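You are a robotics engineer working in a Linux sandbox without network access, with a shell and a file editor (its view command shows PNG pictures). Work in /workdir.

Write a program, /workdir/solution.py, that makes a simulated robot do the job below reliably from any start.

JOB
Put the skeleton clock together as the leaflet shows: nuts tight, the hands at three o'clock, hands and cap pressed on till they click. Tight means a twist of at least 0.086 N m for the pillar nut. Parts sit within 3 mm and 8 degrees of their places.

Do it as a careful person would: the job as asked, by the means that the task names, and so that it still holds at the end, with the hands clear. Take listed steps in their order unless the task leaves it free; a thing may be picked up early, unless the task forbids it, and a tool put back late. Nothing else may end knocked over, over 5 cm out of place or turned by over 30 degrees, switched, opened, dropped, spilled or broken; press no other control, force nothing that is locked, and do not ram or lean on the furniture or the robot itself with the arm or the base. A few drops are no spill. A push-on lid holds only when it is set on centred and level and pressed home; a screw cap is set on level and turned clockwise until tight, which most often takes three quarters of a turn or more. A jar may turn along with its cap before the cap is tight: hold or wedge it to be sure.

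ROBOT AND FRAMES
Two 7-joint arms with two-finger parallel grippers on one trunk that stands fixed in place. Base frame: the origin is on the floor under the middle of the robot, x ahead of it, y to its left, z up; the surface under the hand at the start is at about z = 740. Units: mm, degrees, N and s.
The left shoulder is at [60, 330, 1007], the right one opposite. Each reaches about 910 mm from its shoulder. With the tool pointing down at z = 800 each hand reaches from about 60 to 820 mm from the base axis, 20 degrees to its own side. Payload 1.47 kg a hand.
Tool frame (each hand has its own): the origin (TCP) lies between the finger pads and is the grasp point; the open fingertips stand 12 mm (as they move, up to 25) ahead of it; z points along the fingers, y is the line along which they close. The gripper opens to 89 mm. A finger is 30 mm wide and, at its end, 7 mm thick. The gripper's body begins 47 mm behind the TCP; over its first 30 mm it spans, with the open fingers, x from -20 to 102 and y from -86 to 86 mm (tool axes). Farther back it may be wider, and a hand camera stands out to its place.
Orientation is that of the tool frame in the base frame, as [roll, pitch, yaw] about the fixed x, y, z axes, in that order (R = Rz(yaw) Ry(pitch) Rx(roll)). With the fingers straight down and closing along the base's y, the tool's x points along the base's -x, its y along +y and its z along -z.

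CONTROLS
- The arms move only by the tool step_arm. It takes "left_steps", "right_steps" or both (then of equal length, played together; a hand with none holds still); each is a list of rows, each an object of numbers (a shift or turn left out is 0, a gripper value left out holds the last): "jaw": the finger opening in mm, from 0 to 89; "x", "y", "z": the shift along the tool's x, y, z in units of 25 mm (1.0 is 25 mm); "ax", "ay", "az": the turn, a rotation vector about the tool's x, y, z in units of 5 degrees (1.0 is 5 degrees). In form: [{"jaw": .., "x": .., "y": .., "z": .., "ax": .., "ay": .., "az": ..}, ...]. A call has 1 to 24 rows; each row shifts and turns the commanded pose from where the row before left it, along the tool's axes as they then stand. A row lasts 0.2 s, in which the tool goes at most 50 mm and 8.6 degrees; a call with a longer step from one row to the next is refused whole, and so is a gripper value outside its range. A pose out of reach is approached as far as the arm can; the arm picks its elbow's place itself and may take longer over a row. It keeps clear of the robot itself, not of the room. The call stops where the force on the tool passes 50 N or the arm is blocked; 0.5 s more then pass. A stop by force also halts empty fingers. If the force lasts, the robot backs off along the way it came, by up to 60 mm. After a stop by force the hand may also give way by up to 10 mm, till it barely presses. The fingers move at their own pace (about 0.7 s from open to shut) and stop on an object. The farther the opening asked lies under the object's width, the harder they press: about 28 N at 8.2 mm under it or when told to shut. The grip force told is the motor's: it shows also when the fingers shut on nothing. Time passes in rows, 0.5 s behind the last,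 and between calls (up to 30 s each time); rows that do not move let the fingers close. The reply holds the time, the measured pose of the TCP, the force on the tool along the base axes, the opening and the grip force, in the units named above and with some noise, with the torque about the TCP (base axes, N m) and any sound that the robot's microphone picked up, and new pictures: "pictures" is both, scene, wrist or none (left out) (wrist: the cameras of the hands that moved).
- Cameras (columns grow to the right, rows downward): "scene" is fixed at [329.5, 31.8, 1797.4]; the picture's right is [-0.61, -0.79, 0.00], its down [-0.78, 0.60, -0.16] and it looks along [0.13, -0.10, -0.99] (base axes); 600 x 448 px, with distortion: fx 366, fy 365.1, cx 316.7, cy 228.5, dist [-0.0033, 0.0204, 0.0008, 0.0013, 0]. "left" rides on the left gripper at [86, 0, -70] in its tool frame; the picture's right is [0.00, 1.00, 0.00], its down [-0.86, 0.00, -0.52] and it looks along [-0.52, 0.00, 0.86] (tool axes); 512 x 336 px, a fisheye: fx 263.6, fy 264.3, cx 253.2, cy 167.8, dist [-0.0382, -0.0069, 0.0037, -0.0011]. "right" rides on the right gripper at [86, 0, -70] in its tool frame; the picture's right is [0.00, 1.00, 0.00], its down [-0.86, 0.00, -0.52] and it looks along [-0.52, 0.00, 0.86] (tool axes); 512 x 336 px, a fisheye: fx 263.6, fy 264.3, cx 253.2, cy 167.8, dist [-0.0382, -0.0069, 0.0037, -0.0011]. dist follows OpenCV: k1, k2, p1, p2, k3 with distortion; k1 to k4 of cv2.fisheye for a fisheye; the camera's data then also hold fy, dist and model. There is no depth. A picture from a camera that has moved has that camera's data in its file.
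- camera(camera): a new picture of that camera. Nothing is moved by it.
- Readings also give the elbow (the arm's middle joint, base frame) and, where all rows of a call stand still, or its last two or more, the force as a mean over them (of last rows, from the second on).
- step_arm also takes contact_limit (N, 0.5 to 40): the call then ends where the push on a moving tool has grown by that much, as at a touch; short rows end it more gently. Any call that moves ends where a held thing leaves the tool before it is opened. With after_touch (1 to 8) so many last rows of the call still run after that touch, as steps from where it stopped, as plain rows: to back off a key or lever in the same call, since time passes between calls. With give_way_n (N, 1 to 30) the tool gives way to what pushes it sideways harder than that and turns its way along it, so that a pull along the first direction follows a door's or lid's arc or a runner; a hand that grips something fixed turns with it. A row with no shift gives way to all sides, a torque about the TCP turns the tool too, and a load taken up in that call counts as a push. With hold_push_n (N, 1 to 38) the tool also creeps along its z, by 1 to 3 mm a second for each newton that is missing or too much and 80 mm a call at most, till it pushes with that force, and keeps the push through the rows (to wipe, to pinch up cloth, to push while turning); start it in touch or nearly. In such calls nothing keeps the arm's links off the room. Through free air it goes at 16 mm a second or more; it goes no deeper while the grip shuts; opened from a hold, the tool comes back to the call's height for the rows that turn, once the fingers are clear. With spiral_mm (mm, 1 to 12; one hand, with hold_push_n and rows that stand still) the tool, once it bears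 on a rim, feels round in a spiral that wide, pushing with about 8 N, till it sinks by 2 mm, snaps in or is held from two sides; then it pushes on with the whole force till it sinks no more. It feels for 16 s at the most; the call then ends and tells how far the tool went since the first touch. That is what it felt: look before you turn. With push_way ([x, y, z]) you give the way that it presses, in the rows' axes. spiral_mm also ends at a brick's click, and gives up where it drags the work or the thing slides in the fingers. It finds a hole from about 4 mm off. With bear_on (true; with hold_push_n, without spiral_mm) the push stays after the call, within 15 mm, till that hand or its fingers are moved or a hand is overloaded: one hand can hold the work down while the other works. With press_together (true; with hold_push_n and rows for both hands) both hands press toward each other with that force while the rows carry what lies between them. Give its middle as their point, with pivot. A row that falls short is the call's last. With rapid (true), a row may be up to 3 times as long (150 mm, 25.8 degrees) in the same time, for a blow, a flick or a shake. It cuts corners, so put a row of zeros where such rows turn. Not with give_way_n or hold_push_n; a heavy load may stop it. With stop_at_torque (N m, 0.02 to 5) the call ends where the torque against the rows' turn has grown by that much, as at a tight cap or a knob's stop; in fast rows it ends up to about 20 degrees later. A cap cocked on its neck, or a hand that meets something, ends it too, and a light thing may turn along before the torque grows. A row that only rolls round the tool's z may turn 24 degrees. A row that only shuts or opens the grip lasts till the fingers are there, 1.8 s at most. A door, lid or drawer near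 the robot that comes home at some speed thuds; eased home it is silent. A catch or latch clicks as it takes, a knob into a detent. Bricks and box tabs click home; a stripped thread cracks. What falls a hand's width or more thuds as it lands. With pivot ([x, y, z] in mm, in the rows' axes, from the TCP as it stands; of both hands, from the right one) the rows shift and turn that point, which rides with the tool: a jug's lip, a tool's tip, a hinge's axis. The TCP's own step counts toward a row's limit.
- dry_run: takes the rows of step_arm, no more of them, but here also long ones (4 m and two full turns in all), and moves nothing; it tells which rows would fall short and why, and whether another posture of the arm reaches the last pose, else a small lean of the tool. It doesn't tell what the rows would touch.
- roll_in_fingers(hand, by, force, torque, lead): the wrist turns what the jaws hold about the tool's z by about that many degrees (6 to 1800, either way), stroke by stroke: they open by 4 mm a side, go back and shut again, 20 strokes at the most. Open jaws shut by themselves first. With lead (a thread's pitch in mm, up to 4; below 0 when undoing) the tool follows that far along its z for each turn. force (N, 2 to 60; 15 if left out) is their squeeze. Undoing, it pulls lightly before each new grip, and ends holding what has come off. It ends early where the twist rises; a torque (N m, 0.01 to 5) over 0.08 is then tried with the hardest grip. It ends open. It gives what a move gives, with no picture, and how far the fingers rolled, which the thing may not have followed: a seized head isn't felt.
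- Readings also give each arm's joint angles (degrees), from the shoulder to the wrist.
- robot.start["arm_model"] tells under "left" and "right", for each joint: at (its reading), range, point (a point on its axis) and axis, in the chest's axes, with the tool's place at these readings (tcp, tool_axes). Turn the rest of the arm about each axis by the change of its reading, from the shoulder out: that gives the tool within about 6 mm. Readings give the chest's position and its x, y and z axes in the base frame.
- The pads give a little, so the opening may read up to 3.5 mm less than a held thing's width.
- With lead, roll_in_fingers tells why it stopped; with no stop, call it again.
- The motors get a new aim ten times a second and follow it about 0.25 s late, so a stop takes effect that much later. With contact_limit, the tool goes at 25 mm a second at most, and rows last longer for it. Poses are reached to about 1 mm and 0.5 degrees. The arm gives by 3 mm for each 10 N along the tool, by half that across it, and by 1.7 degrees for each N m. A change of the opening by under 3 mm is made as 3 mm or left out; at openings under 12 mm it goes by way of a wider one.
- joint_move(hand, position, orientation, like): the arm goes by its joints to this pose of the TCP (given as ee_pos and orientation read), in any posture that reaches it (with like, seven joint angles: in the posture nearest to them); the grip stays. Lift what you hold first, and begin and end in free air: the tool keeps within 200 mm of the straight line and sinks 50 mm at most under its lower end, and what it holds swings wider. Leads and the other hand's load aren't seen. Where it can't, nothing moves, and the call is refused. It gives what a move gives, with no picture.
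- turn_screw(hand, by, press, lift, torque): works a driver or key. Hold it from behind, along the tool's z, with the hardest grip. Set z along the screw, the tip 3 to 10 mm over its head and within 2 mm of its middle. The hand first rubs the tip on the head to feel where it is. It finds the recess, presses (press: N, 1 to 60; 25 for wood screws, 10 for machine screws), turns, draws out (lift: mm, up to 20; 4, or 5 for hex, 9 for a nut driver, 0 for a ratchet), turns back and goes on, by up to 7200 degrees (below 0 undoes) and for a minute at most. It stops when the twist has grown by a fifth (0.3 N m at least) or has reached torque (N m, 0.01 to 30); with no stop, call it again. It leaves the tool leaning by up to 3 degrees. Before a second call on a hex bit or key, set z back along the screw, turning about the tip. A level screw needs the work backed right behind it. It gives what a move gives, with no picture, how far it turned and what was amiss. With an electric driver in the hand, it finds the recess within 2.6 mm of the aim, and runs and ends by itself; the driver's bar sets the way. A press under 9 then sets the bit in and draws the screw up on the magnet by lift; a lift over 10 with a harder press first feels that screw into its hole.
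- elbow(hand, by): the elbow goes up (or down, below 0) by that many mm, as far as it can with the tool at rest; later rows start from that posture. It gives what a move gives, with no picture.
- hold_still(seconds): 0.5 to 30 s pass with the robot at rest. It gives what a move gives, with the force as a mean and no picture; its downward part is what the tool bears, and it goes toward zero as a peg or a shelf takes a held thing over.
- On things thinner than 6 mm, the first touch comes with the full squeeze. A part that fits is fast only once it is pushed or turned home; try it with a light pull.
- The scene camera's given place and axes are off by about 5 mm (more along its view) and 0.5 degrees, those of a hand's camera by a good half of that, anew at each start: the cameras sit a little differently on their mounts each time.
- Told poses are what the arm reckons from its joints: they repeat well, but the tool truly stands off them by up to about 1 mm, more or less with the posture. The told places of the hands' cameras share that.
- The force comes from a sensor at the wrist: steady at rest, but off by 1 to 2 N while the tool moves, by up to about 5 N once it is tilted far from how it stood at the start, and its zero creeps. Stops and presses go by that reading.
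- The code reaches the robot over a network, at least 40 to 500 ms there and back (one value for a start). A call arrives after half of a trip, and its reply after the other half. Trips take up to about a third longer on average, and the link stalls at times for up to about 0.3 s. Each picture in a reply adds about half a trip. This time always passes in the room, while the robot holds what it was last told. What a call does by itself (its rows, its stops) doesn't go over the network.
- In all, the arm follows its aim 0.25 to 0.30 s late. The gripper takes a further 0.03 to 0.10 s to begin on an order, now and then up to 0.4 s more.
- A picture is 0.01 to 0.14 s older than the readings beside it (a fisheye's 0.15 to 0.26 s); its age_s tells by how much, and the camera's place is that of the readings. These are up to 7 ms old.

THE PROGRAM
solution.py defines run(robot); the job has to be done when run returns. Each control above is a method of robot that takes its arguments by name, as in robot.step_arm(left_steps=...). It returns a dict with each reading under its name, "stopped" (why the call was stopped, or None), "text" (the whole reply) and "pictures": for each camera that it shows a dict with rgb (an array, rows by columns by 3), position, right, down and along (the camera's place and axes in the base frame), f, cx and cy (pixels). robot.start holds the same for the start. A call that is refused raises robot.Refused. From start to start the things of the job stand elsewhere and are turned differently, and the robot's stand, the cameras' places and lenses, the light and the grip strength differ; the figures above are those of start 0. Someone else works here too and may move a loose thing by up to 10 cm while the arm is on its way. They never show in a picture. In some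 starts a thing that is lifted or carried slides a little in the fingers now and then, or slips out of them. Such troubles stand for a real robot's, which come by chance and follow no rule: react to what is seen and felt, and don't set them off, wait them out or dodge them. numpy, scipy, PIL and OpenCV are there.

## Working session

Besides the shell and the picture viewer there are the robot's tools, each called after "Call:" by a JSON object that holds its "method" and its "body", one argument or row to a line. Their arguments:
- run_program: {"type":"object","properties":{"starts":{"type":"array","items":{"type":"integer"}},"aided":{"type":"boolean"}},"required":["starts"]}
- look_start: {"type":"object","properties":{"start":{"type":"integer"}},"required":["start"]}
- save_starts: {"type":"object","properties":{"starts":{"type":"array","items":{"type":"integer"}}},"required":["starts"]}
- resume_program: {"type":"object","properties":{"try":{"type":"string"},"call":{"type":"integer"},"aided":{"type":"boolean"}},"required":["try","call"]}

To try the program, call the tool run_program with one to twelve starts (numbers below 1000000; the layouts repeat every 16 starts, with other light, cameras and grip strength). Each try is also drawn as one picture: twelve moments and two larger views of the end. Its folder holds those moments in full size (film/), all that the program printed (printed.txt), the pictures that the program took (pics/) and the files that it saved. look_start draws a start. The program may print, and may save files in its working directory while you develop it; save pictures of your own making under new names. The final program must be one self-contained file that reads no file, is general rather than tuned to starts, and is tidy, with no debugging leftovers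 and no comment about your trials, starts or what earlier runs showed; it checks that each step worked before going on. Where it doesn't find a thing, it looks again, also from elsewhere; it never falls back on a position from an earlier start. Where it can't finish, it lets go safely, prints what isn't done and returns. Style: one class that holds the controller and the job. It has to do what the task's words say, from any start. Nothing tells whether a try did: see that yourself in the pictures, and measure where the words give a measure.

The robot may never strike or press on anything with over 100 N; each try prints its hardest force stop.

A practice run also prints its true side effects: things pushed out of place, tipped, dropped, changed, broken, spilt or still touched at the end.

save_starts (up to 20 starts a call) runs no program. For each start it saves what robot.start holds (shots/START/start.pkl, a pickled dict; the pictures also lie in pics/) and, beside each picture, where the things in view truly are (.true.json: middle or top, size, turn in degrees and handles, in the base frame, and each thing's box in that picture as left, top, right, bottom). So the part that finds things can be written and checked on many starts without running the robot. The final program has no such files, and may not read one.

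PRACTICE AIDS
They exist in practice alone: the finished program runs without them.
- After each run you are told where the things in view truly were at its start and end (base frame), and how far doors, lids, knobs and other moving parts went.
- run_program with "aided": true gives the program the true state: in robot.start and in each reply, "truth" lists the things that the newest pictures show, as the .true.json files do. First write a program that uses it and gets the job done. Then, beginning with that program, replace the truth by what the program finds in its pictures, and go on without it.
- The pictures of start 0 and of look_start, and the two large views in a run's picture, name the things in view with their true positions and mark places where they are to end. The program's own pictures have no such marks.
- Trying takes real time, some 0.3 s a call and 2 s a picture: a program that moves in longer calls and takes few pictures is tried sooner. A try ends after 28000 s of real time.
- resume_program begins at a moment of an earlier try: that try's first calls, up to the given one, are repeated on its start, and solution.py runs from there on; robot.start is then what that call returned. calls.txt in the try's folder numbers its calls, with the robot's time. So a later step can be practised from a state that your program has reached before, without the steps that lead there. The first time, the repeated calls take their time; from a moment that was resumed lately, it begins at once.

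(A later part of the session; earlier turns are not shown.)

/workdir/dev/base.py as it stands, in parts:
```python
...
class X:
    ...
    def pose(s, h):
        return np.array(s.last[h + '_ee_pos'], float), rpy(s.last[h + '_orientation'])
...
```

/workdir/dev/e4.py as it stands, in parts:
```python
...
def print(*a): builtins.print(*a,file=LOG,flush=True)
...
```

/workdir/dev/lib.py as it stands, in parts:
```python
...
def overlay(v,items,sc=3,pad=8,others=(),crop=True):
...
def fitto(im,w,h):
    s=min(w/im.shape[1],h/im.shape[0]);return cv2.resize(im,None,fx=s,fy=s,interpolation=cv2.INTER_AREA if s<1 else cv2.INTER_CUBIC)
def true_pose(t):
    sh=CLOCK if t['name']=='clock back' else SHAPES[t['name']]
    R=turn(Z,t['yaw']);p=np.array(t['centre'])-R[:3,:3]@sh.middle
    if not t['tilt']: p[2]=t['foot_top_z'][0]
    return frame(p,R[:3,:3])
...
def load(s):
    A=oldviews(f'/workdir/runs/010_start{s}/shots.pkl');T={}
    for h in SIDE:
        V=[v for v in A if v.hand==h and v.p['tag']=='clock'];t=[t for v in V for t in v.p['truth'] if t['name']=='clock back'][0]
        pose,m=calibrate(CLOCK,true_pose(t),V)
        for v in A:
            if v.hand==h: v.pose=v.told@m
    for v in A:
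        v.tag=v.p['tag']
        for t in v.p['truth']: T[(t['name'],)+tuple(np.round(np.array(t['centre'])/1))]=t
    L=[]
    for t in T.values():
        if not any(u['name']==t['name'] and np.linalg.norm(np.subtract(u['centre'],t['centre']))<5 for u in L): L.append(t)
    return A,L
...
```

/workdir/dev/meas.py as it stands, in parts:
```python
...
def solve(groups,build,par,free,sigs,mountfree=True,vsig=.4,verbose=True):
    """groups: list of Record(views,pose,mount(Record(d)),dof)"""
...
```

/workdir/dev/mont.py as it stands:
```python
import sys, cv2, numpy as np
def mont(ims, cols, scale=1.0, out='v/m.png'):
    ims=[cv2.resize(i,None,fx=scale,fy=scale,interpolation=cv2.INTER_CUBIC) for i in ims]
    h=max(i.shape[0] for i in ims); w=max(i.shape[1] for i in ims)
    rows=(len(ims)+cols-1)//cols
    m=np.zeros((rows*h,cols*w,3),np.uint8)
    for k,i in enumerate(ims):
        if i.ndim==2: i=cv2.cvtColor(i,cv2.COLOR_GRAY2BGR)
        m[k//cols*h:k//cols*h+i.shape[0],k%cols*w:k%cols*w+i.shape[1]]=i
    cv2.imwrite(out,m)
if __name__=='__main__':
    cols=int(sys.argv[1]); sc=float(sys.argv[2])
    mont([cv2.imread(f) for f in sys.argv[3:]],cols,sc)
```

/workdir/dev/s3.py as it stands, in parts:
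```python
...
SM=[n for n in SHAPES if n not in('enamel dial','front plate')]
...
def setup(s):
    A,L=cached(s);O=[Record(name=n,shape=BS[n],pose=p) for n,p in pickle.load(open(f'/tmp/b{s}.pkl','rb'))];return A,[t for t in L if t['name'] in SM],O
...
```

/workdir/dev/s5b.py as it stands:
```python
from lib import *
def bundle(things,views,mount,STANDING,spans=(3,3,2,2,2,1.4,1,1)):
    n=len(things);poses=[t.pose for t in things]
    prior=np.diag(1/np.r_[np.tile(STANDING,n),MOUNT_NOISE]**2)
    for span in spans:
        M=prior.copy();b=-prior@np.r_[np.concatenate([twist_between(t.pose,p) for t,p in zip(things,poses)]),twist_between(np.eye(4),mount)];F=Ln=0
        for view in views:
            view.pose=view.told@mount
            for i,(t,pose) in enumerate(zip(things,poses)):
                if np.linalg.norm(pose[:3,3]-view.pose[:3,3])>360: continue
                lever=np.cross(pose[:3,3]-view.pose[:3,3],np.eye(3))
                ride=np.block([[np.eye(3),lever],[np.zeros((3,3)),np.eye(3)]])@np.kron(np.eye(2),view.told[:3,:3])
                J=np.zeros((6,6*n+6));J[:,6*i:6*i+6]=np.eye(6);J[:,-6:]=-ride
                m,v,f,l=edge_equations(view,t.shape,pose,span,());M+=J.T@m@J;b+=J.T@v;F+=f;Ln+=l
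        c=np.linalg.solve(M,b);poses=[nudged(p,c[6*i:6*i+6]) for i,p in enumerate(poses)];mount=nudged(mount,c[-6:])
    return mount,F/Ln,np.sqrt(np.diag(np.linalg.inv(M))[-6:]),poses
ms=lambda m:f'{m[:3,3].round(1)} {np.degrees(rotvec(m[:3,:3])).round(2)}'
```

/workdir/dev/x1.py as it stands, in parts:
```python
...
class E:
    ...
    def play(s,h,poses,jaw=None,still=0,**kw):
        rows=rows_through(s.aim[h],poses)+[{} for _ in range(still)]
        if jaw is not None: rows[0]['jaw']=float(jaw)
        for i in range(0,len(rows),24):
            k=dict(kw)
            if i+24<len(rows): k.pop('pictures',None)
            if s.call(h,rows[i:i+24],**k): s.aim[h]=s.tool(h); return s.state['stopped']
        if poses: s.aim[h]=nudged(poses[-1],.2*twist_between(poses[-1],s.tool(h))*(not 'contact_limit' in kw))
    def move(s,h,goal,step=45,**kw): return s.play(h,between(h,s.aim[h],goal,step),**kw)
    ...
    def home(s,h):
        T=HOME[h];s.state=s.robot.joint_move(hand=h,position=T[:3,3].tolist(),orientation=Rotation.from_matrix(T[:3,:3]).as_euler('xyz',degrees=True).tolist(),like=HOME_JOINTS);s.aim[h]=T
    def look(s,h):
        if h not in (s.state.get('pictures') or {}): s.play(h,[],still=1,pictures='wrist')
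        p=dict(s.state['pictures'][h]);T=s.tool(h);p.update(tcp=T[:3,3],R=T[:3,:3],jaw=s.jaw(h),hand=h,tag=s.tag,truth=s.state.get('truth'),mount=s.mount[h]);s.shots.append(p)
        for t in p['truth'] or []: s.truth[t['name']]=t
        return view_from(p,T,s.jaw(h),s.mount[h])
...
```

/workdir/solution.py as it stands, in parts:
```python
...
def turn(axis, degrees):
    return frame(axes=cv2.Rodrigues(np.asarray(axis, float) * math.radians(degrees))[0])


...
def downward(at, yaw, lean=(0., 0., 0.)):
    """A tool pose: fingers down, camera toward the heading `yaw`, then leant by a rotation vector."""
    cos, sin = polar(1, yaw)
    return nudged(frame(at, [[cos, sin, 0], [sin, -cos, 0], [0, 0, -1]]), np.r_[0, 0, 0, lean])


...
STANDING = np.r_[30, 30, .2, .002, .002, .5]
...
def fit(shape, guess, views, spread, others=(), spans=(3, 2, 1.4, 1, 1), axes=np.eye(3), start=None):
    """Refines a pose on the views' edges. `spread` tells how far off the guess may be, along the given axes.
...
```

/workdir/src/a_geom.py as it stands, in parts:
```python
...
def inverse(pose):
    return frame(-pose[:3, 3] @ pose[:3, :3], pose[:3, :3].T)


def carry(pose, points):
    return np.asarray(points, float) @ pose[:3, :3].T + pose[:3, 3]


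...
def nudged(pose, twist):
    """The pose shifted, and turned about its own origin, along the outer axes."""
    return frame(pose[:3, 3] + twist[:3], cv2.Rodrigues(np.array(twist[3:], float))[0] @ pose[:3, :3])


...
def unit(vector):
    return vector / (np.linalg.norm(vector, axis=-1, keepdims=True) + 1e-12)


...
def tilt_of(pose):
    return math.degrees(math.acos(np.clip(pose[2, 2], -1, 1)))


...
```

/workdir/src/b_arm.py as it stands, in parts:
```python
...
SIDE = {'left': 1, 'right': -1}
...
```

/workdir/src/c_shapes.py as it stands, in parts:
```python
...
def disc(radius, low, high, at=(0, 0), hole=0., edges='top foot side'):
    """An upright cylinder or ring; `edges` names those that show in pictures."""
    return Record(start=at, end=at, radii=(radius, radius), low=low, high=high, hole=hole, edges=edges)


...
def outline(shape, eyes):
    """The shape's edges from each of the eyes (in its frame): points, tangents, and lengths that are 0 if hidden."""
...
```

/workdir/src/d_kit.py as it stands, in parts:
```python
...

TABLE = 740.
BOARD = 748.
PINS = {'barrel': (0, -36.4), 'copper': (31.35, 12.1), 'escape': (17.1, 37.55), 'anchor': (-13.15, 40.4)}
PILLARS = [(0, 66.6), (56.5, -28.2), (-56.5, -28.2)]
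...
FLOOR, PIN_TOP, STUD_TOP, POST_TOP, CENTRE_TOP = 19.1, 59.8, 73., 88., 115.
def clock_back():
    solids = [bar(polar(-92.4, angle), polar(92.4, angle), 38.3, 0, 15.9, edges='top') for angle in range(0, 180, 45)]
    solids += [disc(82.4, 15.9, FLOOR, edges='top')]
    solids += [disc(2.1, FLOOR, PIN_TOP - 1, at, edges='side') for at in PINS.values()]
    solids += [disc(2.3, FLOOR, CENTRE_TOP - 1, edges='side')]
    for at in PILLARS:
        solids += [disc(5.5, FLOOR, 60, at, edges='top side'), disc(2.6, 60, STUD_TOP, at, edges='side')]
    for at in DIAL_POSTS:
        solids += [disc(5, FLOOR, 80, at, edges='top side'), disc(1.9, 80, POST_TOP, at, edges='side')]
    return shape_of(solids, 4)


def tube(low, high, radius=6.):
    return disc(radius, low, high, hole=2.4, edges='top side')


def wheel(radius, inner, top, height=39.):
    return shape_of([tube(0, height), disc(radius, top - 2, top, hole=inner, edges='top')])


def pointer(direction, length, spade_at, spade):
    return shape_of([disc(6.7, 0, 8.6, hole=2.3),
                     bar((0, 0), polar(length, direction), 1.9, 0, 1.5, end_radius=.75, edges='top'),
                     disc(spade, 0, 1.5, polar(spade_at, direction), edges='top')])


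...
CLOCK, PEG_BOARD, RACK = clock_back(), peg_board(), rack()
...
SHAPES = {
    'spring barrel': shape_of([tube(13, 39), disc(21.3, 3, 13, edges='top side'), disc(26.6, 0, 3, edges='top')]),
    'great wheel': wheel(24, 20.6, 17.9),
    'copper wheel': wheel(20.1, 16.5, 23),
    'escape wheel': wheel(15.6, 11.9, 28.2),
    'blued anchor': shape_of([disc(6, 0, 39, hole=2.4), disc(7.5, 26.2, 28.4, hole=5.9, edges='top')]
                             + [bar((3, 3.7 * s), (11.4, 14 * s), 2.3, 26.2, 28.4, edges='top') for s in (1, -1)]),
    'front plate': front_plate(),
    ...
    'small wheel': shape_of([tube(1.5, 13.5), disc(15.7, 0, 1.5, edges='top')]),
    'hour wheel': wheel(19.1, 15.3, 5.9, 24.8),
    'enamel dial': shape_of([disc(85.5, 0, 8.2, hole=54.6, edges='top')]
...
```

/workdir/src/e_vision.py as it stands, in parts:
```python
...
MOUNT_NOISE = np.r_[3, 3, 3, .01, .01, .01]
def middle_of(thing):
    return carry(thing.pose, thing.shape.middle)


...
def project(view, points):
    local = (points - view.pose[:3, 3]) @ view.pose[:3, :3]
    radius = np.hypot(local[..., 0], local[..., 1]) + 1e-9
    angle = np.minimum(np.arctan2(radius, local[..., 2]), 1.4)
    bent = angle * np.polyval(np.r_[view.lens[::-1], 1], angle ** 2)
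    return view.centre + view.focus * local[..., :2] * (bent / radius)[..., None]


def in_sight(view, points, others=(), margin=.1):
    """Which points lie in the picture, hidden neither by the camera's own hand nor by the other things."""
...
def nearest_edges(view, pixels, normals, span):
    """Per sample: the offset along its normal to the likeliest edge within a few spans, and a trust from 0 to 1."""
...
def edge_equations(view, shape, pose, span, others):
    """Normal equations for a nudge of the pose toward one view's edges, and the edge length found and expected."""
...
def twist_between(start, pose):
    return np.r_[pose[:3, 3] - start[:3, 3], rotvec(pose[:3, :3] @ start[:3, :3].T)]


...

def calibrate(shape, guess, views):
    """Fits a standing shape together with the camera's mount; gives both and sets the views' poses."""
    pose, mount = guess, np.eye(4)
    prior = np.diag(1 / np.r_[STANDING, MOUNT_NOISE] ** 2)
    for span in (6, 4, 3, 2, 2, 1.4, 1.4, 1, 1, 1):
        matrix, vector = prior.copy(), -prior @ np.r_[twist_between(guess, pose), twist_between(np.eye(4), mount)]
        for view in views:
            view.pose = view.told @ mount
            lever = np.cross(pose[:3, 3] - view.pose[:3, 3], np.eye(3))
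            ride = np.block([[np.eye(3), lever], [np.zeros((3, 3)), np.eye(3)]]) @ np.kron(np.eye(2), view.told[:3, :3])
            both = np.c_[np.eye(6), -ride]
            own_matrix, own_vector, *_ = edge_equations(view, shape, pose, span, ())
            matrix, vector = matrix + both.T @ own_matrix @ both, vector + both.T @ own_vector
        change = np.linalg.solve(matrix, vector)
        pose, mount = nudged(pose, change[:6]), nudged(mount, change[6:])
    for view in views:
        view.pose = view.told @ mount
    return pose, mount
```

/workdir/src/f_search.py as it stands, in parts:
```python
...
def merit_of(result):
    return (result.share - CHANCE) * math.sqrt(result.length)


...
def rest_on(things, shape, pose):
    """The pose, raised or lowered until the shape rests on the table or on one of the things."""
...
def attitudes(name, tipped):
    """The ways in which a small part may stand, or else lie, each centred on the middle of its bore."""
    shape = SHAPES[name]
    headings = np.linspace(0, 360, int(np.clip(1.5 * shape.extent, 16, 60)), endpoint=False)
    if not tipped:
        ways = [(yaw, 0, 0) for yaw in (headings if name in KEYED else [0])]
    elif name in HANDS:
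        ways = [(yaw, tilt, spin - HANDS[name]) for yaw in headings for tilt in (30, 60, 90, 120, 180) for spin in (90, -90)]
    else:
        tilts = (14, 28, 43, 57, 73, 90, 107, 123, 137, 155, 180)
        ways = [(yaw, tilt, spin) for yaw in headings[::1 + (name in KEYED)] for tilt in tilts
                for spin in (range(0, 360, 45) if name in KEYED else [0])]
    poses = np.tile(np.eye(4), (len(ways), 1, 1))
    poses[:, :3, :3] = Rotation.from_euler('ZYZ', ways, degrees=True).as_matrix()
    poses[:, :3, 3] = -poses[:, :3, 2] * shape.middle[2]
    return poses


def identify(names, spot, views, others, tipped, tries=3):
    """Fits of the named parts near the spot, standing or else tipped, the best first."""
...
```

```bash
cd /workdir && cat > dev/s7.py <<'E'
from s3 import *
from s5b import bundle,ms
import collections
acc=collections.defaultdict(list);Z0=collections.defaultdict(list)
for s in [int(a) for a in sys.argv[2:]]:
    A,L,O=setup(s)
    for h in SIDE:
        V=[v for v in A if v.hand==h];m=inverse(V[0].told)@V[0].pose
        T=[Record(name=t['name'],shape=SHAPES[t['name']],pose=true_pose(t)) for t in L if not t['tilt']]+[o for o in O if o.name in('clock back','board')]
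        for t in T[-2:]: t.pose[2,3]=740
        c,sc,dc,pc=bundle(T,V,m,STANDING*[1,1,30,1,1,1])
        for t,p in zip(T,pc):
            W=[v for v in V if np.linalg.norm(p[:3,3]-v.pose[:3,3])<330]
            if len(W)<3: continue
            dz=p[2,3]-t.pose[2,3];Z0[t.name].append(dz);R=t.shape.rims;P=carry(p,R[:,:3]);N=R[:,3:6]@p[:3,:3].T
            for v in W:
                q=fit(t.shape,p,[v],np.r_[.5,.5,.01,.001,.001,.005],spans=(1.4,1)).pose;P=carry(q,R[:,:3])
                (pts,),tg,(ln,)=outline(t.shape,carry(inverse(q),[v.pose[:3,3]]));ok=(ln[:len(R)]>0)&in_sight(v,P,[o for o in T if o is not t])
                if ok.sum()<4: continue
                u=project(v,P[ok]);al=project(v,P[ok]+.1*tg[:len(R)][ok]@q[:3,:3].T)-u;n=unit(al)[:,::-1]*(-1,1);off,tr=nearest_edges(v,u,n,1.2)
                a=((project(v,P[ok]+.1*N[ok])-u)*n).sum(1)*10;b=((project(v,P[ok]+.1*Z)-u)*n).sum(1)*10
                rad=np.round(np.einsum('ij,ij->i',R[ok,:2],R[ok,3:5]),1)
                for r,z,aa,bb,o,w in zip(rad,R[ok,2],a,b,off,tr):
                    if t.name=='clock back' and z>30 or 'hand' in t.name and z<2 and r!=6.7 or 'anchor' in t.name and 20<z<30 and r!=7.5 or t.name=='board' and z>10: r=0
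                    acc[t.name,round(z,1),r].append((aa,bb,o,w,dz))
pickle.dump((dict(acc),dict(Z0)),open(sys.argv[1],'wb'))
E
export OMP_NUM_THREADS=1 OPENBLAS_NUM_THREADS=1;  (python3 dev/s7.py /tmp/a1 0 1 4 5 6 7 & python3 dev/s7.py /tmp/a2 8 9 10 12 13 15 ; wait); cat > /tmp/q.py <<'E'
import pickle,numpy as np
a,za=pickle.load(open('/tmp/a1','rb'));b,zb=pickle.load(open('/tmp/a2','rb'))
for k in sorted(set(a)|set(b)):
    D=np.array(a.get(k,[])+b.get(k,[]))
    if len(D)<150: continue
    w=D[:,3];J=D[:,:2];x=np.linalg.solve(J.T@(J*w[:,None]),J.T@(w*(D[:,2]+D[:,1]*D[:,4])))
    print(k[0],float(k[1]),float(k[2]),len(D),f'trust {w.mean():.2f} dr {x[0]:.2f} dz {x[1]:.2f}')
E
python3 /tmp/q.py
```

```text
blued anchor 0.0 6.0 417 trust 0.51 dr -0.31 dz 0.68
blued anchor 28.4 0.0 1066 trust 0.62 dr 0.20 dz -0.14
blued anchor 28.4 7.5 626 trust 0.64 dr 0.06 dz -0.23
blued anchor 39.0 -2.4 433 trust 0.72 dr 0.41 dz 0.38
blued anchor 39.0 6.0 818 trust 0.79 dr 0.10 dz -0.07
board 8.0 80.1 9190 trust 0.89 dr 0.09 dz -0.09
board 8.0 133.0 5110 trust 0.93 dr -0.05 dz -0.30
board 19.0 0.0 6279 trust 0.36 dr -0.35 dz -0.06
centre cap 0.0 6.5 374 trust 0.78 dr 0.16 dz 0.75
centre cap 11.6 5.7 811 trust 0.66 dr -0.10 dz -0.06
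clock back 15.9 92.4 29237 trust 0.63 dr -0.04 dz -1.50
clock back 19.1 82.4 23892 trust 0.60 dr -0.08 dz -1.41
clock back 60.0 0.0 4456 trust 0.67 dr 0.06 dz -1.02
clock back 80.0 0.0 4141 trust 0.70 dr 0.10 dz -1.02
copper wheel 23.0 -16.5 1963 trust 0.63 dr 0.21 dz -0.08
copper wheel 23.0 20.1 2521 trust 0.68 dr -0.12 dz -0.44
copper wheel 39.0 -2.4 389 trust 0.73 dr 0.36 dz -0.20
copper wheel 39.0 6.0 733 trust 0.79 dr -0.03 dz -0.43
escape wheel 28.2 -11.9 2288 trust 0.68 dr 0.24 dz -0.50
escape wheel 28.2 15.6 3265 trust 0.80 dr -0.00 dz -0.92
escape wheel 39.0 -2.4 656 trust 0.77 dr 0.42 dz -0.47
escape wheel 39.0 6.0 1225 trust 0.60 dr -0.02 dz -0.64
great wheel 17.9 -20.6 4228 trust 0.66 dr 0.40 dz -0.28
great wheel 17.9 24.0 4961 trust 0.77 dr 0.05 dz -0.48
great wheel 39.0 -2.4 617 trust 0.75 dr 0.34 dz -0.50
great wheel 39.0 6.0 1153 trust 0.77 dr 0.05 dz -0.81
hour hand 0.0 6.7 387 trust 0.69 dr -0.09 dz 0.71
hour hand 1.5 0.0 3168 trust 0.83 dr -0.05 dz -0.81
hour hand 8.6 -2.3 678 trust 0.87 dr 0.29 dz -0.05
hour hand 8.6 6.7 1444 trust 0.71 dr -0.09 dz -0.59
hour wheel 5.9 -15.3 2204 trust 0.70 dr 0.37 dz 0.13
hour wheel 5.9 19.1 2902 trust 0.82 dr -0.08 dz -0.13
hour wheel 24.8 -2.4 491 trust 0.78 dr 0.43 dz 0.14
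hour wheel 24.8 6.0 914 trust 0.68 dr 0.00 dz -0.19
minute hand 0.0 0.0 151 trust 0.44 dr -0.17 dz -0.80
minute hand 0.0 6.7 1144 trust 0.53 dr -0.20 dz 0.23
minute hand 1.5 0.0 8859 trust 0.71 dr -0.05 dz -0.66
minute hand 8.6 -2.3 1222 trust 0.71 dr 0.24 dz 0.06
minute hand 8.6 6.7 2584 trust 0.76 dr 0.02 dz -0.54
pillar nut 0.0 10.0 1770 trust 0.68 dr -0.28 dz 0.76
pillar nut 11.0 -2.4 2165 trust 0.79 dr 0.43 dz 0.14
pillar nut 11.0 10.0 6758 trust 0.83 dr -0.03 dz -0.04
small wheel 1.5 15.7 2734 trust 0.69 dr -0.12 dz -0.16
small wheel 13.5 -2.4 545 trust 0.78 dr 0.43 dz -0.10
small wheel 13.5 6.0 1036 trust 0.81 dr 0.05 dz -0.56
spring barrel 3.0 26.6 3424 trust 0.73 dr -0.08 dz 0.19
spring barrel 13.0 21.3 2885 trust 0.62 dr -0.08 dz 0.58
spring barrel 39.0 -2.4 385 trust 0.78 dr 0.32 dz 0.11
spring barrel 39.0 6.0 723 trust 0.73 dr -0.12 dz -0.11
```

```bash
cd /workdir && python3 - <<'E'
s=open('src/d_kit.py').read()
s=s.replace("38.3, 0, 15.9,","38.3, 0, 14.8,").replace("disc(82.4, 15.9, FLOOR, edges='top')","disc(82.4, 14.8, FLOOR - 1, edges='top')")
s=s.replace("disc(5.5, FLOOR, 60, at","disc(5.5, FLOOR, 59.4, at").replace("disc(5, FLOOR, 80, at","disc(5, FLOOR, 79.4, at")
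s=s.replace("hole=2.4","hole=BORE").replace("hole=2.3","hole=BORE").replace("TABLE = 740.\nBOARD = 748.\n","TABLE = 740.\nBORE = 2.1\n")
s=s.replace("wheel(24, 20.6, 17.9)","wheel(24, 20.3, 17.9)").replace("wheel(20.1, 16.5, 23)","wheel(20, 16.3, 23)").replace("wheel(15.6, 11.9, 28.2)","wheel(15.6, 11.7, 27.9)").replace("wheel(19.1, 15.3, 5.9, 24.8)","wheel(19, 15, 6, 24.8)")
s=s.replace("(11.4, 14 * s), 2.3","(12.6, 15.4 * s), 2.4")
open('src/d_kit.py','w').write(s)
s=open('src/e_vision.py').read()
a=s.index('def calibrate')
s=s[:a]+'''def calibrate(things, views, mount, spans):
    """Fits a camera's mount together with the poses of standing things; sets the views' poses."""
    poses, count = [thing.pose for thing in things], 6 * len(things)
    prior = np.diag(1 / np.r_[np.tile(STANDING * (1, 1, 3, 1, 1, 1), len(things)), MOUNT_NOISE] ** 2)
    for span in spans:
        moved = [twist_between(thing.pose, pose) for thing, pose in zip(things, poses)]
        matrix, vector = prior.copy(), -prior @ np.concatenate(moved + [twist_between(np.eye(4), mount)])
        for view in views:
            view.pose = view.told @ mount
            for index, (thing, pose) in enumerate(zip(things, poses)):
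                sight = pose[:3, 3] - view.pose[:3, 3]
                if np.linalg.norm(sight) < 360:
                    ride = np.block([[np.eye(3), np.cross(sight, np.eye(3))], [np.zeros((3, 3)), np.eye(3)]])
                    both = np.c_[np.eye(6, count, 6 * index), -ride @ np.kron(np.eye(2), view.told[:3, :3])]
                    own_matrix, own_vector, *_ = edge_equations(view, thing.shape, pose, span, ())
                    matrix, vector = matrix + both.T @ own_matrix @ both, vector + both.T @ own_vector
        *changes, last = np.linalg.solve(matrix, vector).reshape(-1, 6)
        poses, mount = [nudged(pose, change) for pose, change in zip(poses, changes)], nudged(mount, last)
    for view in views:
        view.pose = view.told @ mount
    return poses, mount
'''
open('src/e_vision.py','w').write(s)
s=open('dev/lib.py').read()
s=s.replace("pose,m=calibrate(CLOCK,true_pose(t),V)","pose,m=calibrate([Record(shape=CLOCK,pose=true_pose(t))],V,np.eye(4),(6,4,3,2,2,1.4,1.4,1,1))\n        W=[v for v in A if v.hand==h and v.p['tag'] in('clock','survey') and np.linalg.norm(v.told[:3,3]-pose[0][:3,3])<360];pose,m=calibrate([Record(shape=CLOCK,pose=true_pose(t))],W,m,(2,1.4,1,1))")
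open('dev/lib.py','w').write(s)
E
rm /tmp/c*.pkl; export OMP_NUM_THREADS=1 OPENBLAS_NUM_THREADS=1; (python3 dev/s3.py 0 1 4 5 6 7 > /tmp/o1 2>&1 & python3 dev/s3.py 8 9 10 12 13 15 > /tmp/o2 2>&1; wait); cat /tmp/o1 /tmp/o2
```

```text
0 11s coppw 0.72/14, sprib 0.59/9, pilln 0.82/9, pilln 0.74/9, hourh 0.68/9, pilln 0.79/9, escaw 0.60/8, bluea 0.66/8, greaw 0.51/8, minuh 0.51/6, smalw 0.55/6, centc 0.52/3
    BAD escaw@copp 0.46/5, greaw@spri 0.40/3, centc@smal 0.54/3, minuh@hour 0.43/3, hourw@hour 0.38/3, minuh@- 0.37/2, minuh@- 0.47/2
    MISS [('hour wheel', 27)]
1 8s hourw 0.70/13, greaw 0.65/12, hourh 0.70/10, escaw 0.56/8, bluea 0.61/8, minuh 0.57/7, smalw 0.63/7, sprib 0.51/7, pilln 0.68/7, coppw 0.50/6, pilln 0.65/6, centc 0.49/2
    BAD hourh@minu 0.50/5, minuh@hour 0.44/4, greaw@spri 0.40/4, minuh@- 0.46/4, smalw@hour 0.45/3, sprib@grea 0.40/3, bluea@copp 0.43/3
    MISS [('pillar nut', 27)]
4 9s coppw 0.53/8, hourh 0.58/6, hourw 0.49/6, greaw 0.47/6, bluea 0.54/6, pilln 0.55/5, smalw 0.50/5, pilln 0.49/4, pilln 0.48/4, centc 0.51/3, escaw 0.35/1
    BAD minuh@- 0.47/3, minuh@hour 0.39/2, coppw@grea 0.36/2, smalw@hour 0.37/2, minuh@- 0.43/2, minuh@- 0.44/2, minuh@- 0.43/1
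    MISS [('spring barrel', 13), ('minute hand', 0)]
5 10s bluea 0.74/11, greaw 0.64/11, hourh 0.69/10, hourw 0.57/8, coppw 0.51/7, escaw 0.56/7, pilln 0.66/7, minuh 0.52/6, pilln 0.59/6, smalw 0.51/5, sprib 0.45/5, centc 0.59/4
    BAD minuh@hour 0.45/4, hourh@minu 0.46/4, minuh@- 0.44/4, bluea@copp 0.40/3, centc@- 0.48/3, smalw@hour 0.40/2, hourh@- 0.63/2
    MISS [('pillar nut', 90)]
6 16s minuh 0.73/12, greaw 0.64/12, hourw 0.65/11, pilln 0.68/8, smalw 0.65/8, escaw 0.53/7, pilln 0.68/7, pilln 0.60/6, sprib 0.45/6, coppw 0.46/5, centc 0.61/5, hourh 0.38/2
    BAD hourh@minu 0.61/8, minuh@- 0.45/4, minuh@- 0.44/3, smalw@hour 0.44/3, sprib@grea 0.39/3, centc@smal 0.53/3, centc@- 0.49/3
    MISS [('blued anchor', 73)]
7 11s escaw 0.65/11, greaw 0.60/10, minuh 0.68/10, hourh 0.72/10, hourw 0.59/9, coppw 0.58/9, smalw 0.64/8, bluea 0.61/8, pilln 0.59/5, pilln 0.58/5, sprib 0.47/4, centc 0.50/3
    BAD hourh@minu 0.53/6, minuh@hour 0.47/5, bluea@grea 0.42/3, minuh@- 0.43/3, centc@smal 0.45/2, centc@- 0.45/2, smalw@hour 0.38/2
    MISS [('pillar nut', 44)]
8 10s greaw 0.63/12, pilln 0.77/8, minuh 0.61/8, bluea 0.60/8, pilln 0.65/7, escaw 0.53/7, hourh 0.63/7, hourw 0.50/6, sprib 0.46/6, pilln 0.58/5, centc 0.66/5, smalw 0.53/5
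    BAD hourh@minu 0.56/6, minuh@- 0.52/5, minuh@- 0.47/3, sprib@grea 0.39/3, centc@- 0.46/2, smalw@hour 0.40/2, minuh@- 0.48/2
    MISS [('copper wheel', 56)]
9 9s hourw 0.75/14, coppw 0.71/14, greaw 0.61/12, escaw 0.67/11, hourh 0.75/11, sprib 0.57/10, pilln 0.80/9, pilln 0.78/9, minuh 0.60/8, smalw 0.65/8, pilln 0.75/8, centc 0.60/4
    BAD hourh@minu 0.52/6, minuh@- 0.53/5, minuh@- 0.55/5, minuh@hour 0.47/5, minuh@- 0.45/4, centc@hour 0.54/4, greaw@spri 0.39/3
    MISS [('blued anchor', 90)]
10 10s greaw 0.65/13, hourh 0.72/11, hourw 0.61/10, minuh 0.62/9, coppw 0.56/8, smalw 0.65/8, pilln 0.65/7, escaw 0.52/7, pilln 0.67/7, sprib 0.48/6, bluea 0.53/6, centc 0.48/3
    BAD hourh@minu 0.58/7, minuh@hour 0.50/5, centc@- 0.57/4, minuh@- 0.46/4, centc@smal 0.57/3, sprib@grea 0.38/3, smalw@hour 0.41/3
    MISS [('pillar nut', 90)]
12 8s escaw 0.70/12, sprib 0.58/10, hourw 0.62/10, bluea 0.67/9, pilln 0.74/9, pilln 0.80/9, greaw 0.62/8, pilln 0.65/7, smalw 0.59/7, centc 0.69/6
    BAD minuh@minu 0.61/9, greaw@spri 0.42/4, hourh@minu 0.46/4, centc@- 0.47/3, centc@smal 0.48/3, smalw@hour 0.40/2, minuh@- 0.41/2
    MISS [('copper wheel', 56), ('hour hand', 0), ('minute hand', 0)]
13 9s hourw 0.64/10, minuh 0.64/10, coppw 0.57/9, pilln 0.69/8, sprib 0.54/7, escaw 0.53/7, smalw 0.60/7, hourh 0.59/7, pilln 0.64/6, pilln 0.63/6, centc 0.69/6, bluea 0.55/6
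    BAD hourh@minu 0.54/6, centc@- 0.50/3, bluea@copp 0.38/2, centc@hour 0.43/2, smalw@hour 0.39/2, centc@pill 0.41/2, pilln@hour 0.38/2
    MISS [('great wheel', 44)]
15 11s minuh 0.71/12, hourw 0.61/9, sprib 0.51/8, smalw 0.62/8, coppw 0.53/7, hourh 0.58/6, bluea 0.54/6, pilln 0.55/5, greaw 0.40/4, pilln 0.44/3, centc 0.49/3, pilln 0.43/3
    BAD hourh@minu 0.60/7, minuh@- 0.47/3, centc@- 0.53/3, greaw@spri 0.37/3, minuh@- 0.40/3, coppw@grea 0.37/2, minuh@- 0.50/2
    MISS [('escape wheel', 86)]
```

```bash
cd /workdir && python3 - <<'E'
s=open('src/f_search.py').read()
s=s.replace("""    poses[:, :3, 3] = -poses[:, :3, 2] * shape.middle[2]
""","""    poses[:, :3, 3] = -poses[:, :3, :3] @ (shape.middle * (.4, .4, 1))
""").replace("each centred on the middle of its bore","each centred near the middle of its bore")
open('src/f_search.py','w').write(s)
E
cat > dev/s8.py <<'E'
from s3 import *
ims=[]
for s in [int(a) for a in sys.argv[2:]]:
    A,L,O=setup(s);O=[o for o in O if o.name not in('enamel dial','front plate')]
    for t in L:
        if not t['tilt']: continue
        c=np.array(t['centre']);OO=O+[Record(shape=SHAPES[u['name']],pose=true_pose(u)) for u in L if not u['tilt']];line=f"{s} {t['name']} {t['tilt']}:"
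        for tag in('survey','close '+t['name']):
            V=[v for v in A if v.tag==tag];t0=time.time();spot=c*(1,1,0)+(4,-5,750)
            R=identify([t['name']],spot,V,OO,True,8);dt=time.time()-t0;S=identify(SM,spot,V,OO,False)
            if not R: line+=' none';continue
            r=R[0];alt=[q for q in R if q.pose[:3,2]@r.pose[:3,2]<.9]
            line+=f"\n    {tag[:5]} {dt:.1f}s tilt {tilt_of(r.pose):.0f} {r.share:.2f}/{merit_of(r):.1f} err {(middle_of(r)-c).round(0)} rest {(rest_on(OO,r.shape,r.pose)-r.pose)[2,3]:.1f} alt {[(int(tilt_of(q.pose)),round(float(merit_of(q)),1)) for q in alt[:2]]} standing {S[0].name} {merit_of(S[0]):.1f}"
        print(line);ims+=[fitto(overlay(w,[(r.shape,r.pose)],5,others=OO),300,230) for w in V[:3]]
mont(ims,6,out=sys.argv[1])
E
export OMP_NUM_THREADS=1 OPENBLAS_NUM_THREADS=1; (python3 dev/s8.py v/m.png 0 1 4 5 6 7 > /tmp/o1 2>&1 & python3 dev/s8.py v/m2.png 8 9 10 12 13 15 > /tmp/o2 2>&1; wait); cat /tmp/o1 /tmp/o2; python3 -c "
import cv2,numpy as np
a,b=cv2.imread('v/m.png'),cv2.imread('v/m2.png');w=max(a.shape[1],b.shape[1]);f=lambda i:np.pad(i,((0,0),(0,w-i.shape[1]),(0,0)));cv2.imwrite('v/m.png',cv2.resize(np.vstack([f(a),f(b)]),None,fx=.85,fy=.85))"
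```

```text
0 hour wheel 27:
    surve 0.7s tilt 27 0.63/10.2 err [2. 1. 1.] rest -1.5 alt [] standing hour wheel 2.8
    close 0.5s tilt 26 0.59/9.4 err [2. 2. 1.] rest -1.3 alt [] standing hour wheel 3.0
1 pillar nut 27:
    surve 0.5s tilt 153 0.69/7.9 err [-0. -0.  2.] rest -1.1 alt [(26, 7.8), (26, 7.7)] standing pillar nut 2.3
    close 0.3s tilt 154 0.60/6.0 err [ 1. -0.  0.] rest -0.1 alt [(26, 5.7), (26, 5.5)] standing pillar nut 3.5
4 spring barrel 13:
    surve 0.9s tilt 13 0.46/5.5 err [-1. -2.  5.] rest -3.8 alt [] standing spring barrel 0.2
    close 0.6s tilt 14 0.46/5.9 err [-1. -0.  1.] rest 0.3 alt [] standing spring barrel 1.4
5 pillar nut 90:
    surve 0.4s tilt 92 0.61/5.9 err [-0. -1.  0.] rest -0.4 alt [(87, 5.9), (80, 4.8)] standing centre cap 1.2
    close 0.3s tilt 91 0.67/7.1 err [-0. -1.  0.] rest -0.4 alt [(91, 5.5), (98, 5.3)] standing pillar nut 1.1
6 blued anchor 73:
    surve 1.3s tilt 74 0.47/4.1 err [ 1. -0.  4.] rest -2.4 alt [(110, 2.3)] standing minute hand 1.1
    close 0.9s tilt 83 0.50/5.1 err [ 3. -1.  1.] rest 3.9 alt [] standing centre cap 0.2
6 hour hand 90:
    surve 0.5s tilt 87 0.51/4.5 err [-1.  1. -3.] rest 4.2 alt [(97, 2.7), (96, 2.2)] standing minute hand 2.6
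    close 0.4s tilt 95 0.64/7.8 err [-1.  2. -4.] rest 6.4 alt [(90, 3.0), (101, 2.0)] standing minute hand 1.4
7 pillar nut 44:
    surve 0.4s tilt 42 0.56/5.4 err [-0.  1.  2.] rest -2.3 alt [(137, 5.3), (137, 5.2)] standing minute hand 2.2
    close 0.3s tilt 135 0.59/6.1 err [-0.  1. -0.] rest 0.4 alt [(45, 5.7), (44, 5.7)] standing minute hand 0.6
8 copper wheel 56:
    surve 0.7s tilt 59 0.43/4.0 err [ 1. -0.  3.] rest -2.7 alt [(107, 2.0), (118, 1.7)] standing centre cap 1.1
    close 0.5s tilt 132 0.39/2.1 err [-7. -0.  1.] rest 0.3 alt [(56, 1.9), (56, 1.2)] standing centre cap -0.1
9 blued anchor 90:
    surve 1.4s tilt 95 0.48/4.5 err [-1.  1.  0.] rest 2.2 alt [(87, 1.1), (88, 0.8)] standing centre cap 1.5
    close 1.0s tilt 88 0.54/6.2 err [-1.  1.  0.] rest 0.9 alt [(93, 2.9)] standing centre cap 1.7
10 pillar nut 90:
    surve 0.4s tilt 90 0.55/4.7 err [ 0.  0. -0.] rest -0.1 alt [(90, 4.7), (89, 4.6)] standing pillar nut 1.2
    close 0.3s tilt 89 0.67/6.9 err [-1. -2.  4.] rest -4.5 alt [(99, 6.3), (89, 6.0)] standing pillar nut 0.6
10 centre cap 90:
    surve 0.3s tilt 178 0.59/4.2 err [1. 1. 0.] rest -1.3 alt [] standing centre cap 2.6
    close 0.2s tilt 179 0.51/3.1 err [1. 1. 0.] rest -1.5 alt [] standing centre cap 1.4
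12 copper wheel 56:
    surve 0.6s tilt 57 0.48/5.5 err [2. 0. 1.] rest -1.5 alt [(108, 3.0)] standing minute hand 0.1
    close 0.5s tilt 45 0.37/2.5 err [ 1. -1.  3.] rest -1.2 alt [(106, 2.1), (72, 1.5)] standing hour hand -0.3
13 great wheel 44:
    surve 0.7s tilt 44 0.48/6.2 err [ 1. -0.  2.] rest -2.2 alt [(139, 4.5), (138, 4.2)] standing minute hand -0.8
    close 0.5s tilt 43 0.47/6.2 err [1. 1. 2.] rest -1.4 alt [(138, 3.7)] standing minute hand -1.9
15 escape wheel 86:
    surve 0.6s tilt 93 0.53/5.9 err [-1.  1.  3.] rest -2.5 alt [(109, 1.5), (104, -0.1)] standing minute hand 0.6
    close 0.4s tilt 90 0.49/4.9 err [-2.  2.  2.] rest -1.6 alt [(93, 1.2)] standing centre cap -0.9
```

View /workdir/v/m.png

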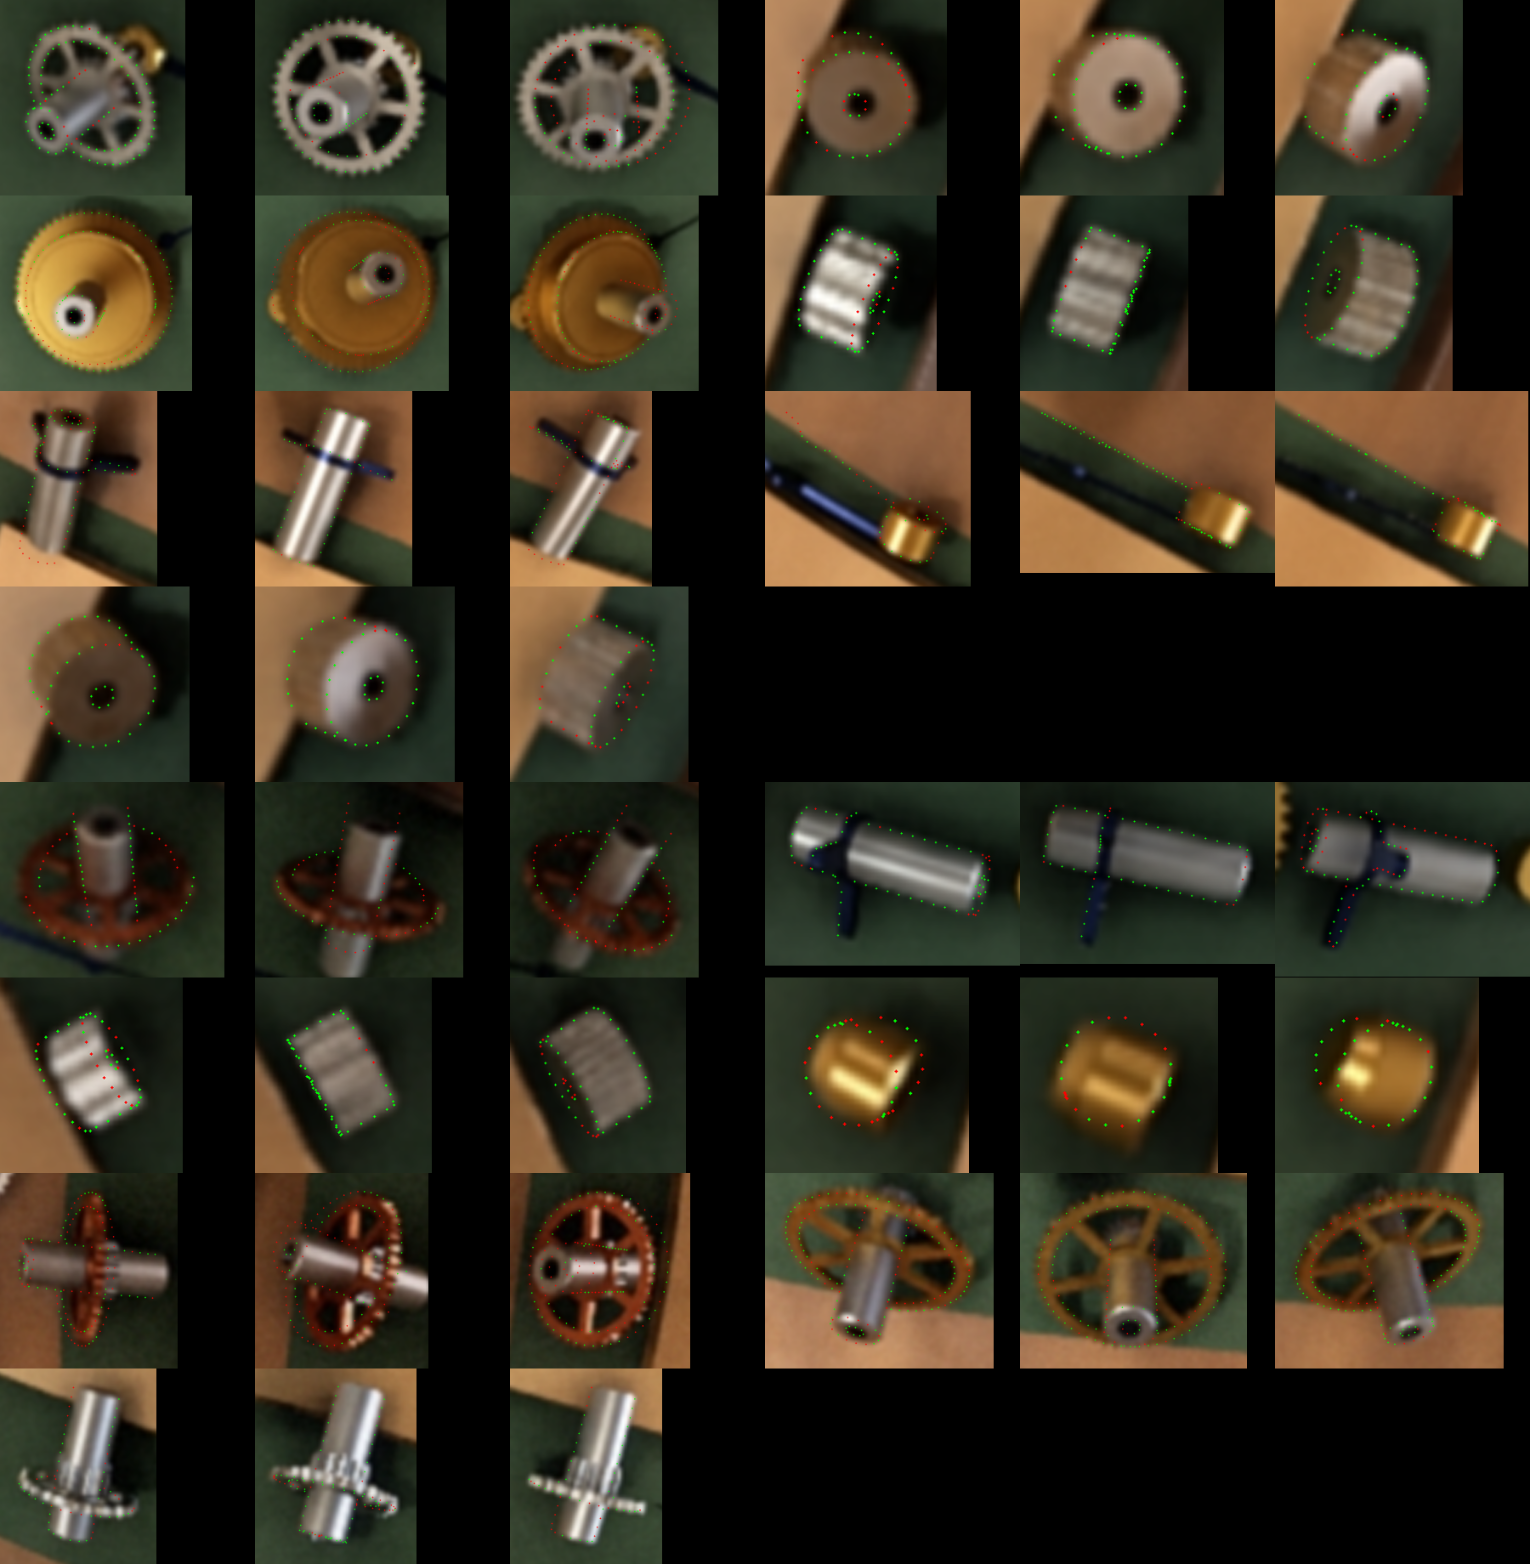

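```bash
cd /workdir && cat > dev/x4.py <<'E'
def run(robot):
    s=E(robot);h='right'
    s.home('left');s.home(h)
    P=[downward((520,-200,880),0),downward((600,-200,880),0)@turn(Y,25),downward((560,-120,880),90),downward((560,-250,880),-60)]
    for still in(0,1,2,3):
        for T in P:
            s.move(h,T,still=still,pictures='wrist');a=s.look(h);s.play(h,[],still=8,pictures='wrist');b=s.look(h)
            g=[cv2.cvtColor(v.image,cv2.COLOR_RGB2GRAY)[20:200,130:380].copy() for v in(a,b)]
            d=cv2.phaseCorrelate(g[0],g[1],cv2.createHanningWindow(g[0].shape[::-1],cv2.CV_32F))[0]
            c=b.pose[:3,3]+b.pose[:3,2]*230
            print(still,np.round(d,2),'told',(project(b,c)-project(a,c)).round(2),round(a.image.mean()-b.image.mean(),1))
E
cat src/[a-e]_*.py dev/x1.py dev/x4.py > solution.py
```

```text
(no output)
```

Call:
{"method": "run_program", "body": {
  "starts": [0]
}}

```text
start 0: the program ran to its end; ended at 101 s after 34 calls; force stops 0; side effects: none; picture: runs/011_start0/film.png
truly, at the start (base frame, mm): clock back middle [582.0, 1.0, 797.0], turned -89.0 degrees; spring barrel middle [504.0, -353.0, 760.0], turned 40.0 degrees; great wheel middle [731.0, 69.0, 759.0], turned -179.0 degrees; copper wheel middle [704.0, -343.0, 759.0], turned 164.0 degrees; escape wheel middle [366.0, -130.0, 759.0], turned 153.0 degrees; blued anchor middle [850.0, -263.0, 759.0], turned -68.0 degrees; front plate middle [595.0, 205.0, 760.0], turned -104.0 degrees; small wheel middle [385.0, 11.0, 747.0], turned -152.0 degrees; hour wheel middle [719.0, -56.0, 756.0], turned -81.0 degrees; enamel dial middle [439.0, 245.0, 756.0], turned -104.0 degrees; pillar nut middle [612.0, -166.0, 753.0], turned -169.0 degrees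; pillar nut middle [647.0, -207.0, 753.0], turned -146.0 degrees; pillar nut middle [575.0, -328.0, 746.0], turned -90.0 degrees; hour hand middle [514.0, -173.0, 752.0], turned -90.0 degrees; minute hand middle [704.0, -14.0, 744.0], turned -3.0 degrees; centre cap middle [522.0, -240.0, 755.0], turned 174.0 degrees
truly, at the end (base frame, mm): clock back middle [582.0, 1.0, 797.0], turned -89.0 degrees; spring barrel middle [504.0, -353.0, 760.0], turned 40.0 degrees; great wheel middle [731.0, 69.0, 759.0], turned -179.0 degrees; copper wheel middle [704.0, -343.0, 759.0], turned 164.0 degrees; escape wheel middle [366.0, -130.0, 759.0], turned 153.0 degrees; blued anchor middle [850.0, -263.0, 759.0], turned -68.0 degrees; front plate middle [595.0, 205.0, 760.0], turned -104.0 degrees; small wheel middle [385.0, 11.0, 747.0], turned -152.0 degrees; hour wheel middle [719.0, -56.0, 756.0], turned -81.0 degrees; enamel dial middle [439.0, 245.0, 756.0], turned -104.0 degrees; pillar nut middle [612.0, -166.0, 753.0], turned -169.0 degrees; pillar nut middle [647.0, -207.0, 753.0], turned -146.0 degrees; pillar nut middle [575.0, -328.0, 746.0], turned -90.0 degrees; hour hand middle [514.0, -173.0, 752.0], turned -90.0 degrees; minute hand middle [704.0, -14.0, 744.0], turned -3.0 degrees; centre cap middle [522.0, -240.0, 755.0], turned 174.0 degrees
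0 [0.24 0.09] told [-0.13 -0.14] 1.2
0 [0.27 3.81] told [-0.34 -0.2 ] 8.2
0 [4.28 2.5 ] told [0.25 0.32] -4.5
0 [-0.21 -0.47] told [ 0.23 -0.13] 3.8
1 [-0.62  0.49] told [0.13 0.06] 3.6
1 [ 0.18 -0.13] told [-0.09 -0.02] -2.7
1 [-0.08 -0.14] told [-0.1  -0.65] 1.1
1 [0.1  0.33] told [0.07 0.09] 7.9
2 [-0.03  0.16] told [-0.08  0.  ] -7.9
2 [-0.05  0.15] told [0.11 0.  ] 2.0
2 [-1.3  -1.59] told [-0.17 -0.22] -6.2
2 [ 0.25 -0.06] told [-0.03 -0.06] 1.8
3 [-0.29  0.16] told [ 0.05 -0.  ] -5.6
3 [-0.02  0.01] told [0.   0.08] 9.4
3 [-0.38 -0.34] told [0.05 0.04] -4.1
3 [0.13 0.01] told [-0.02  0.01] 1.4
```

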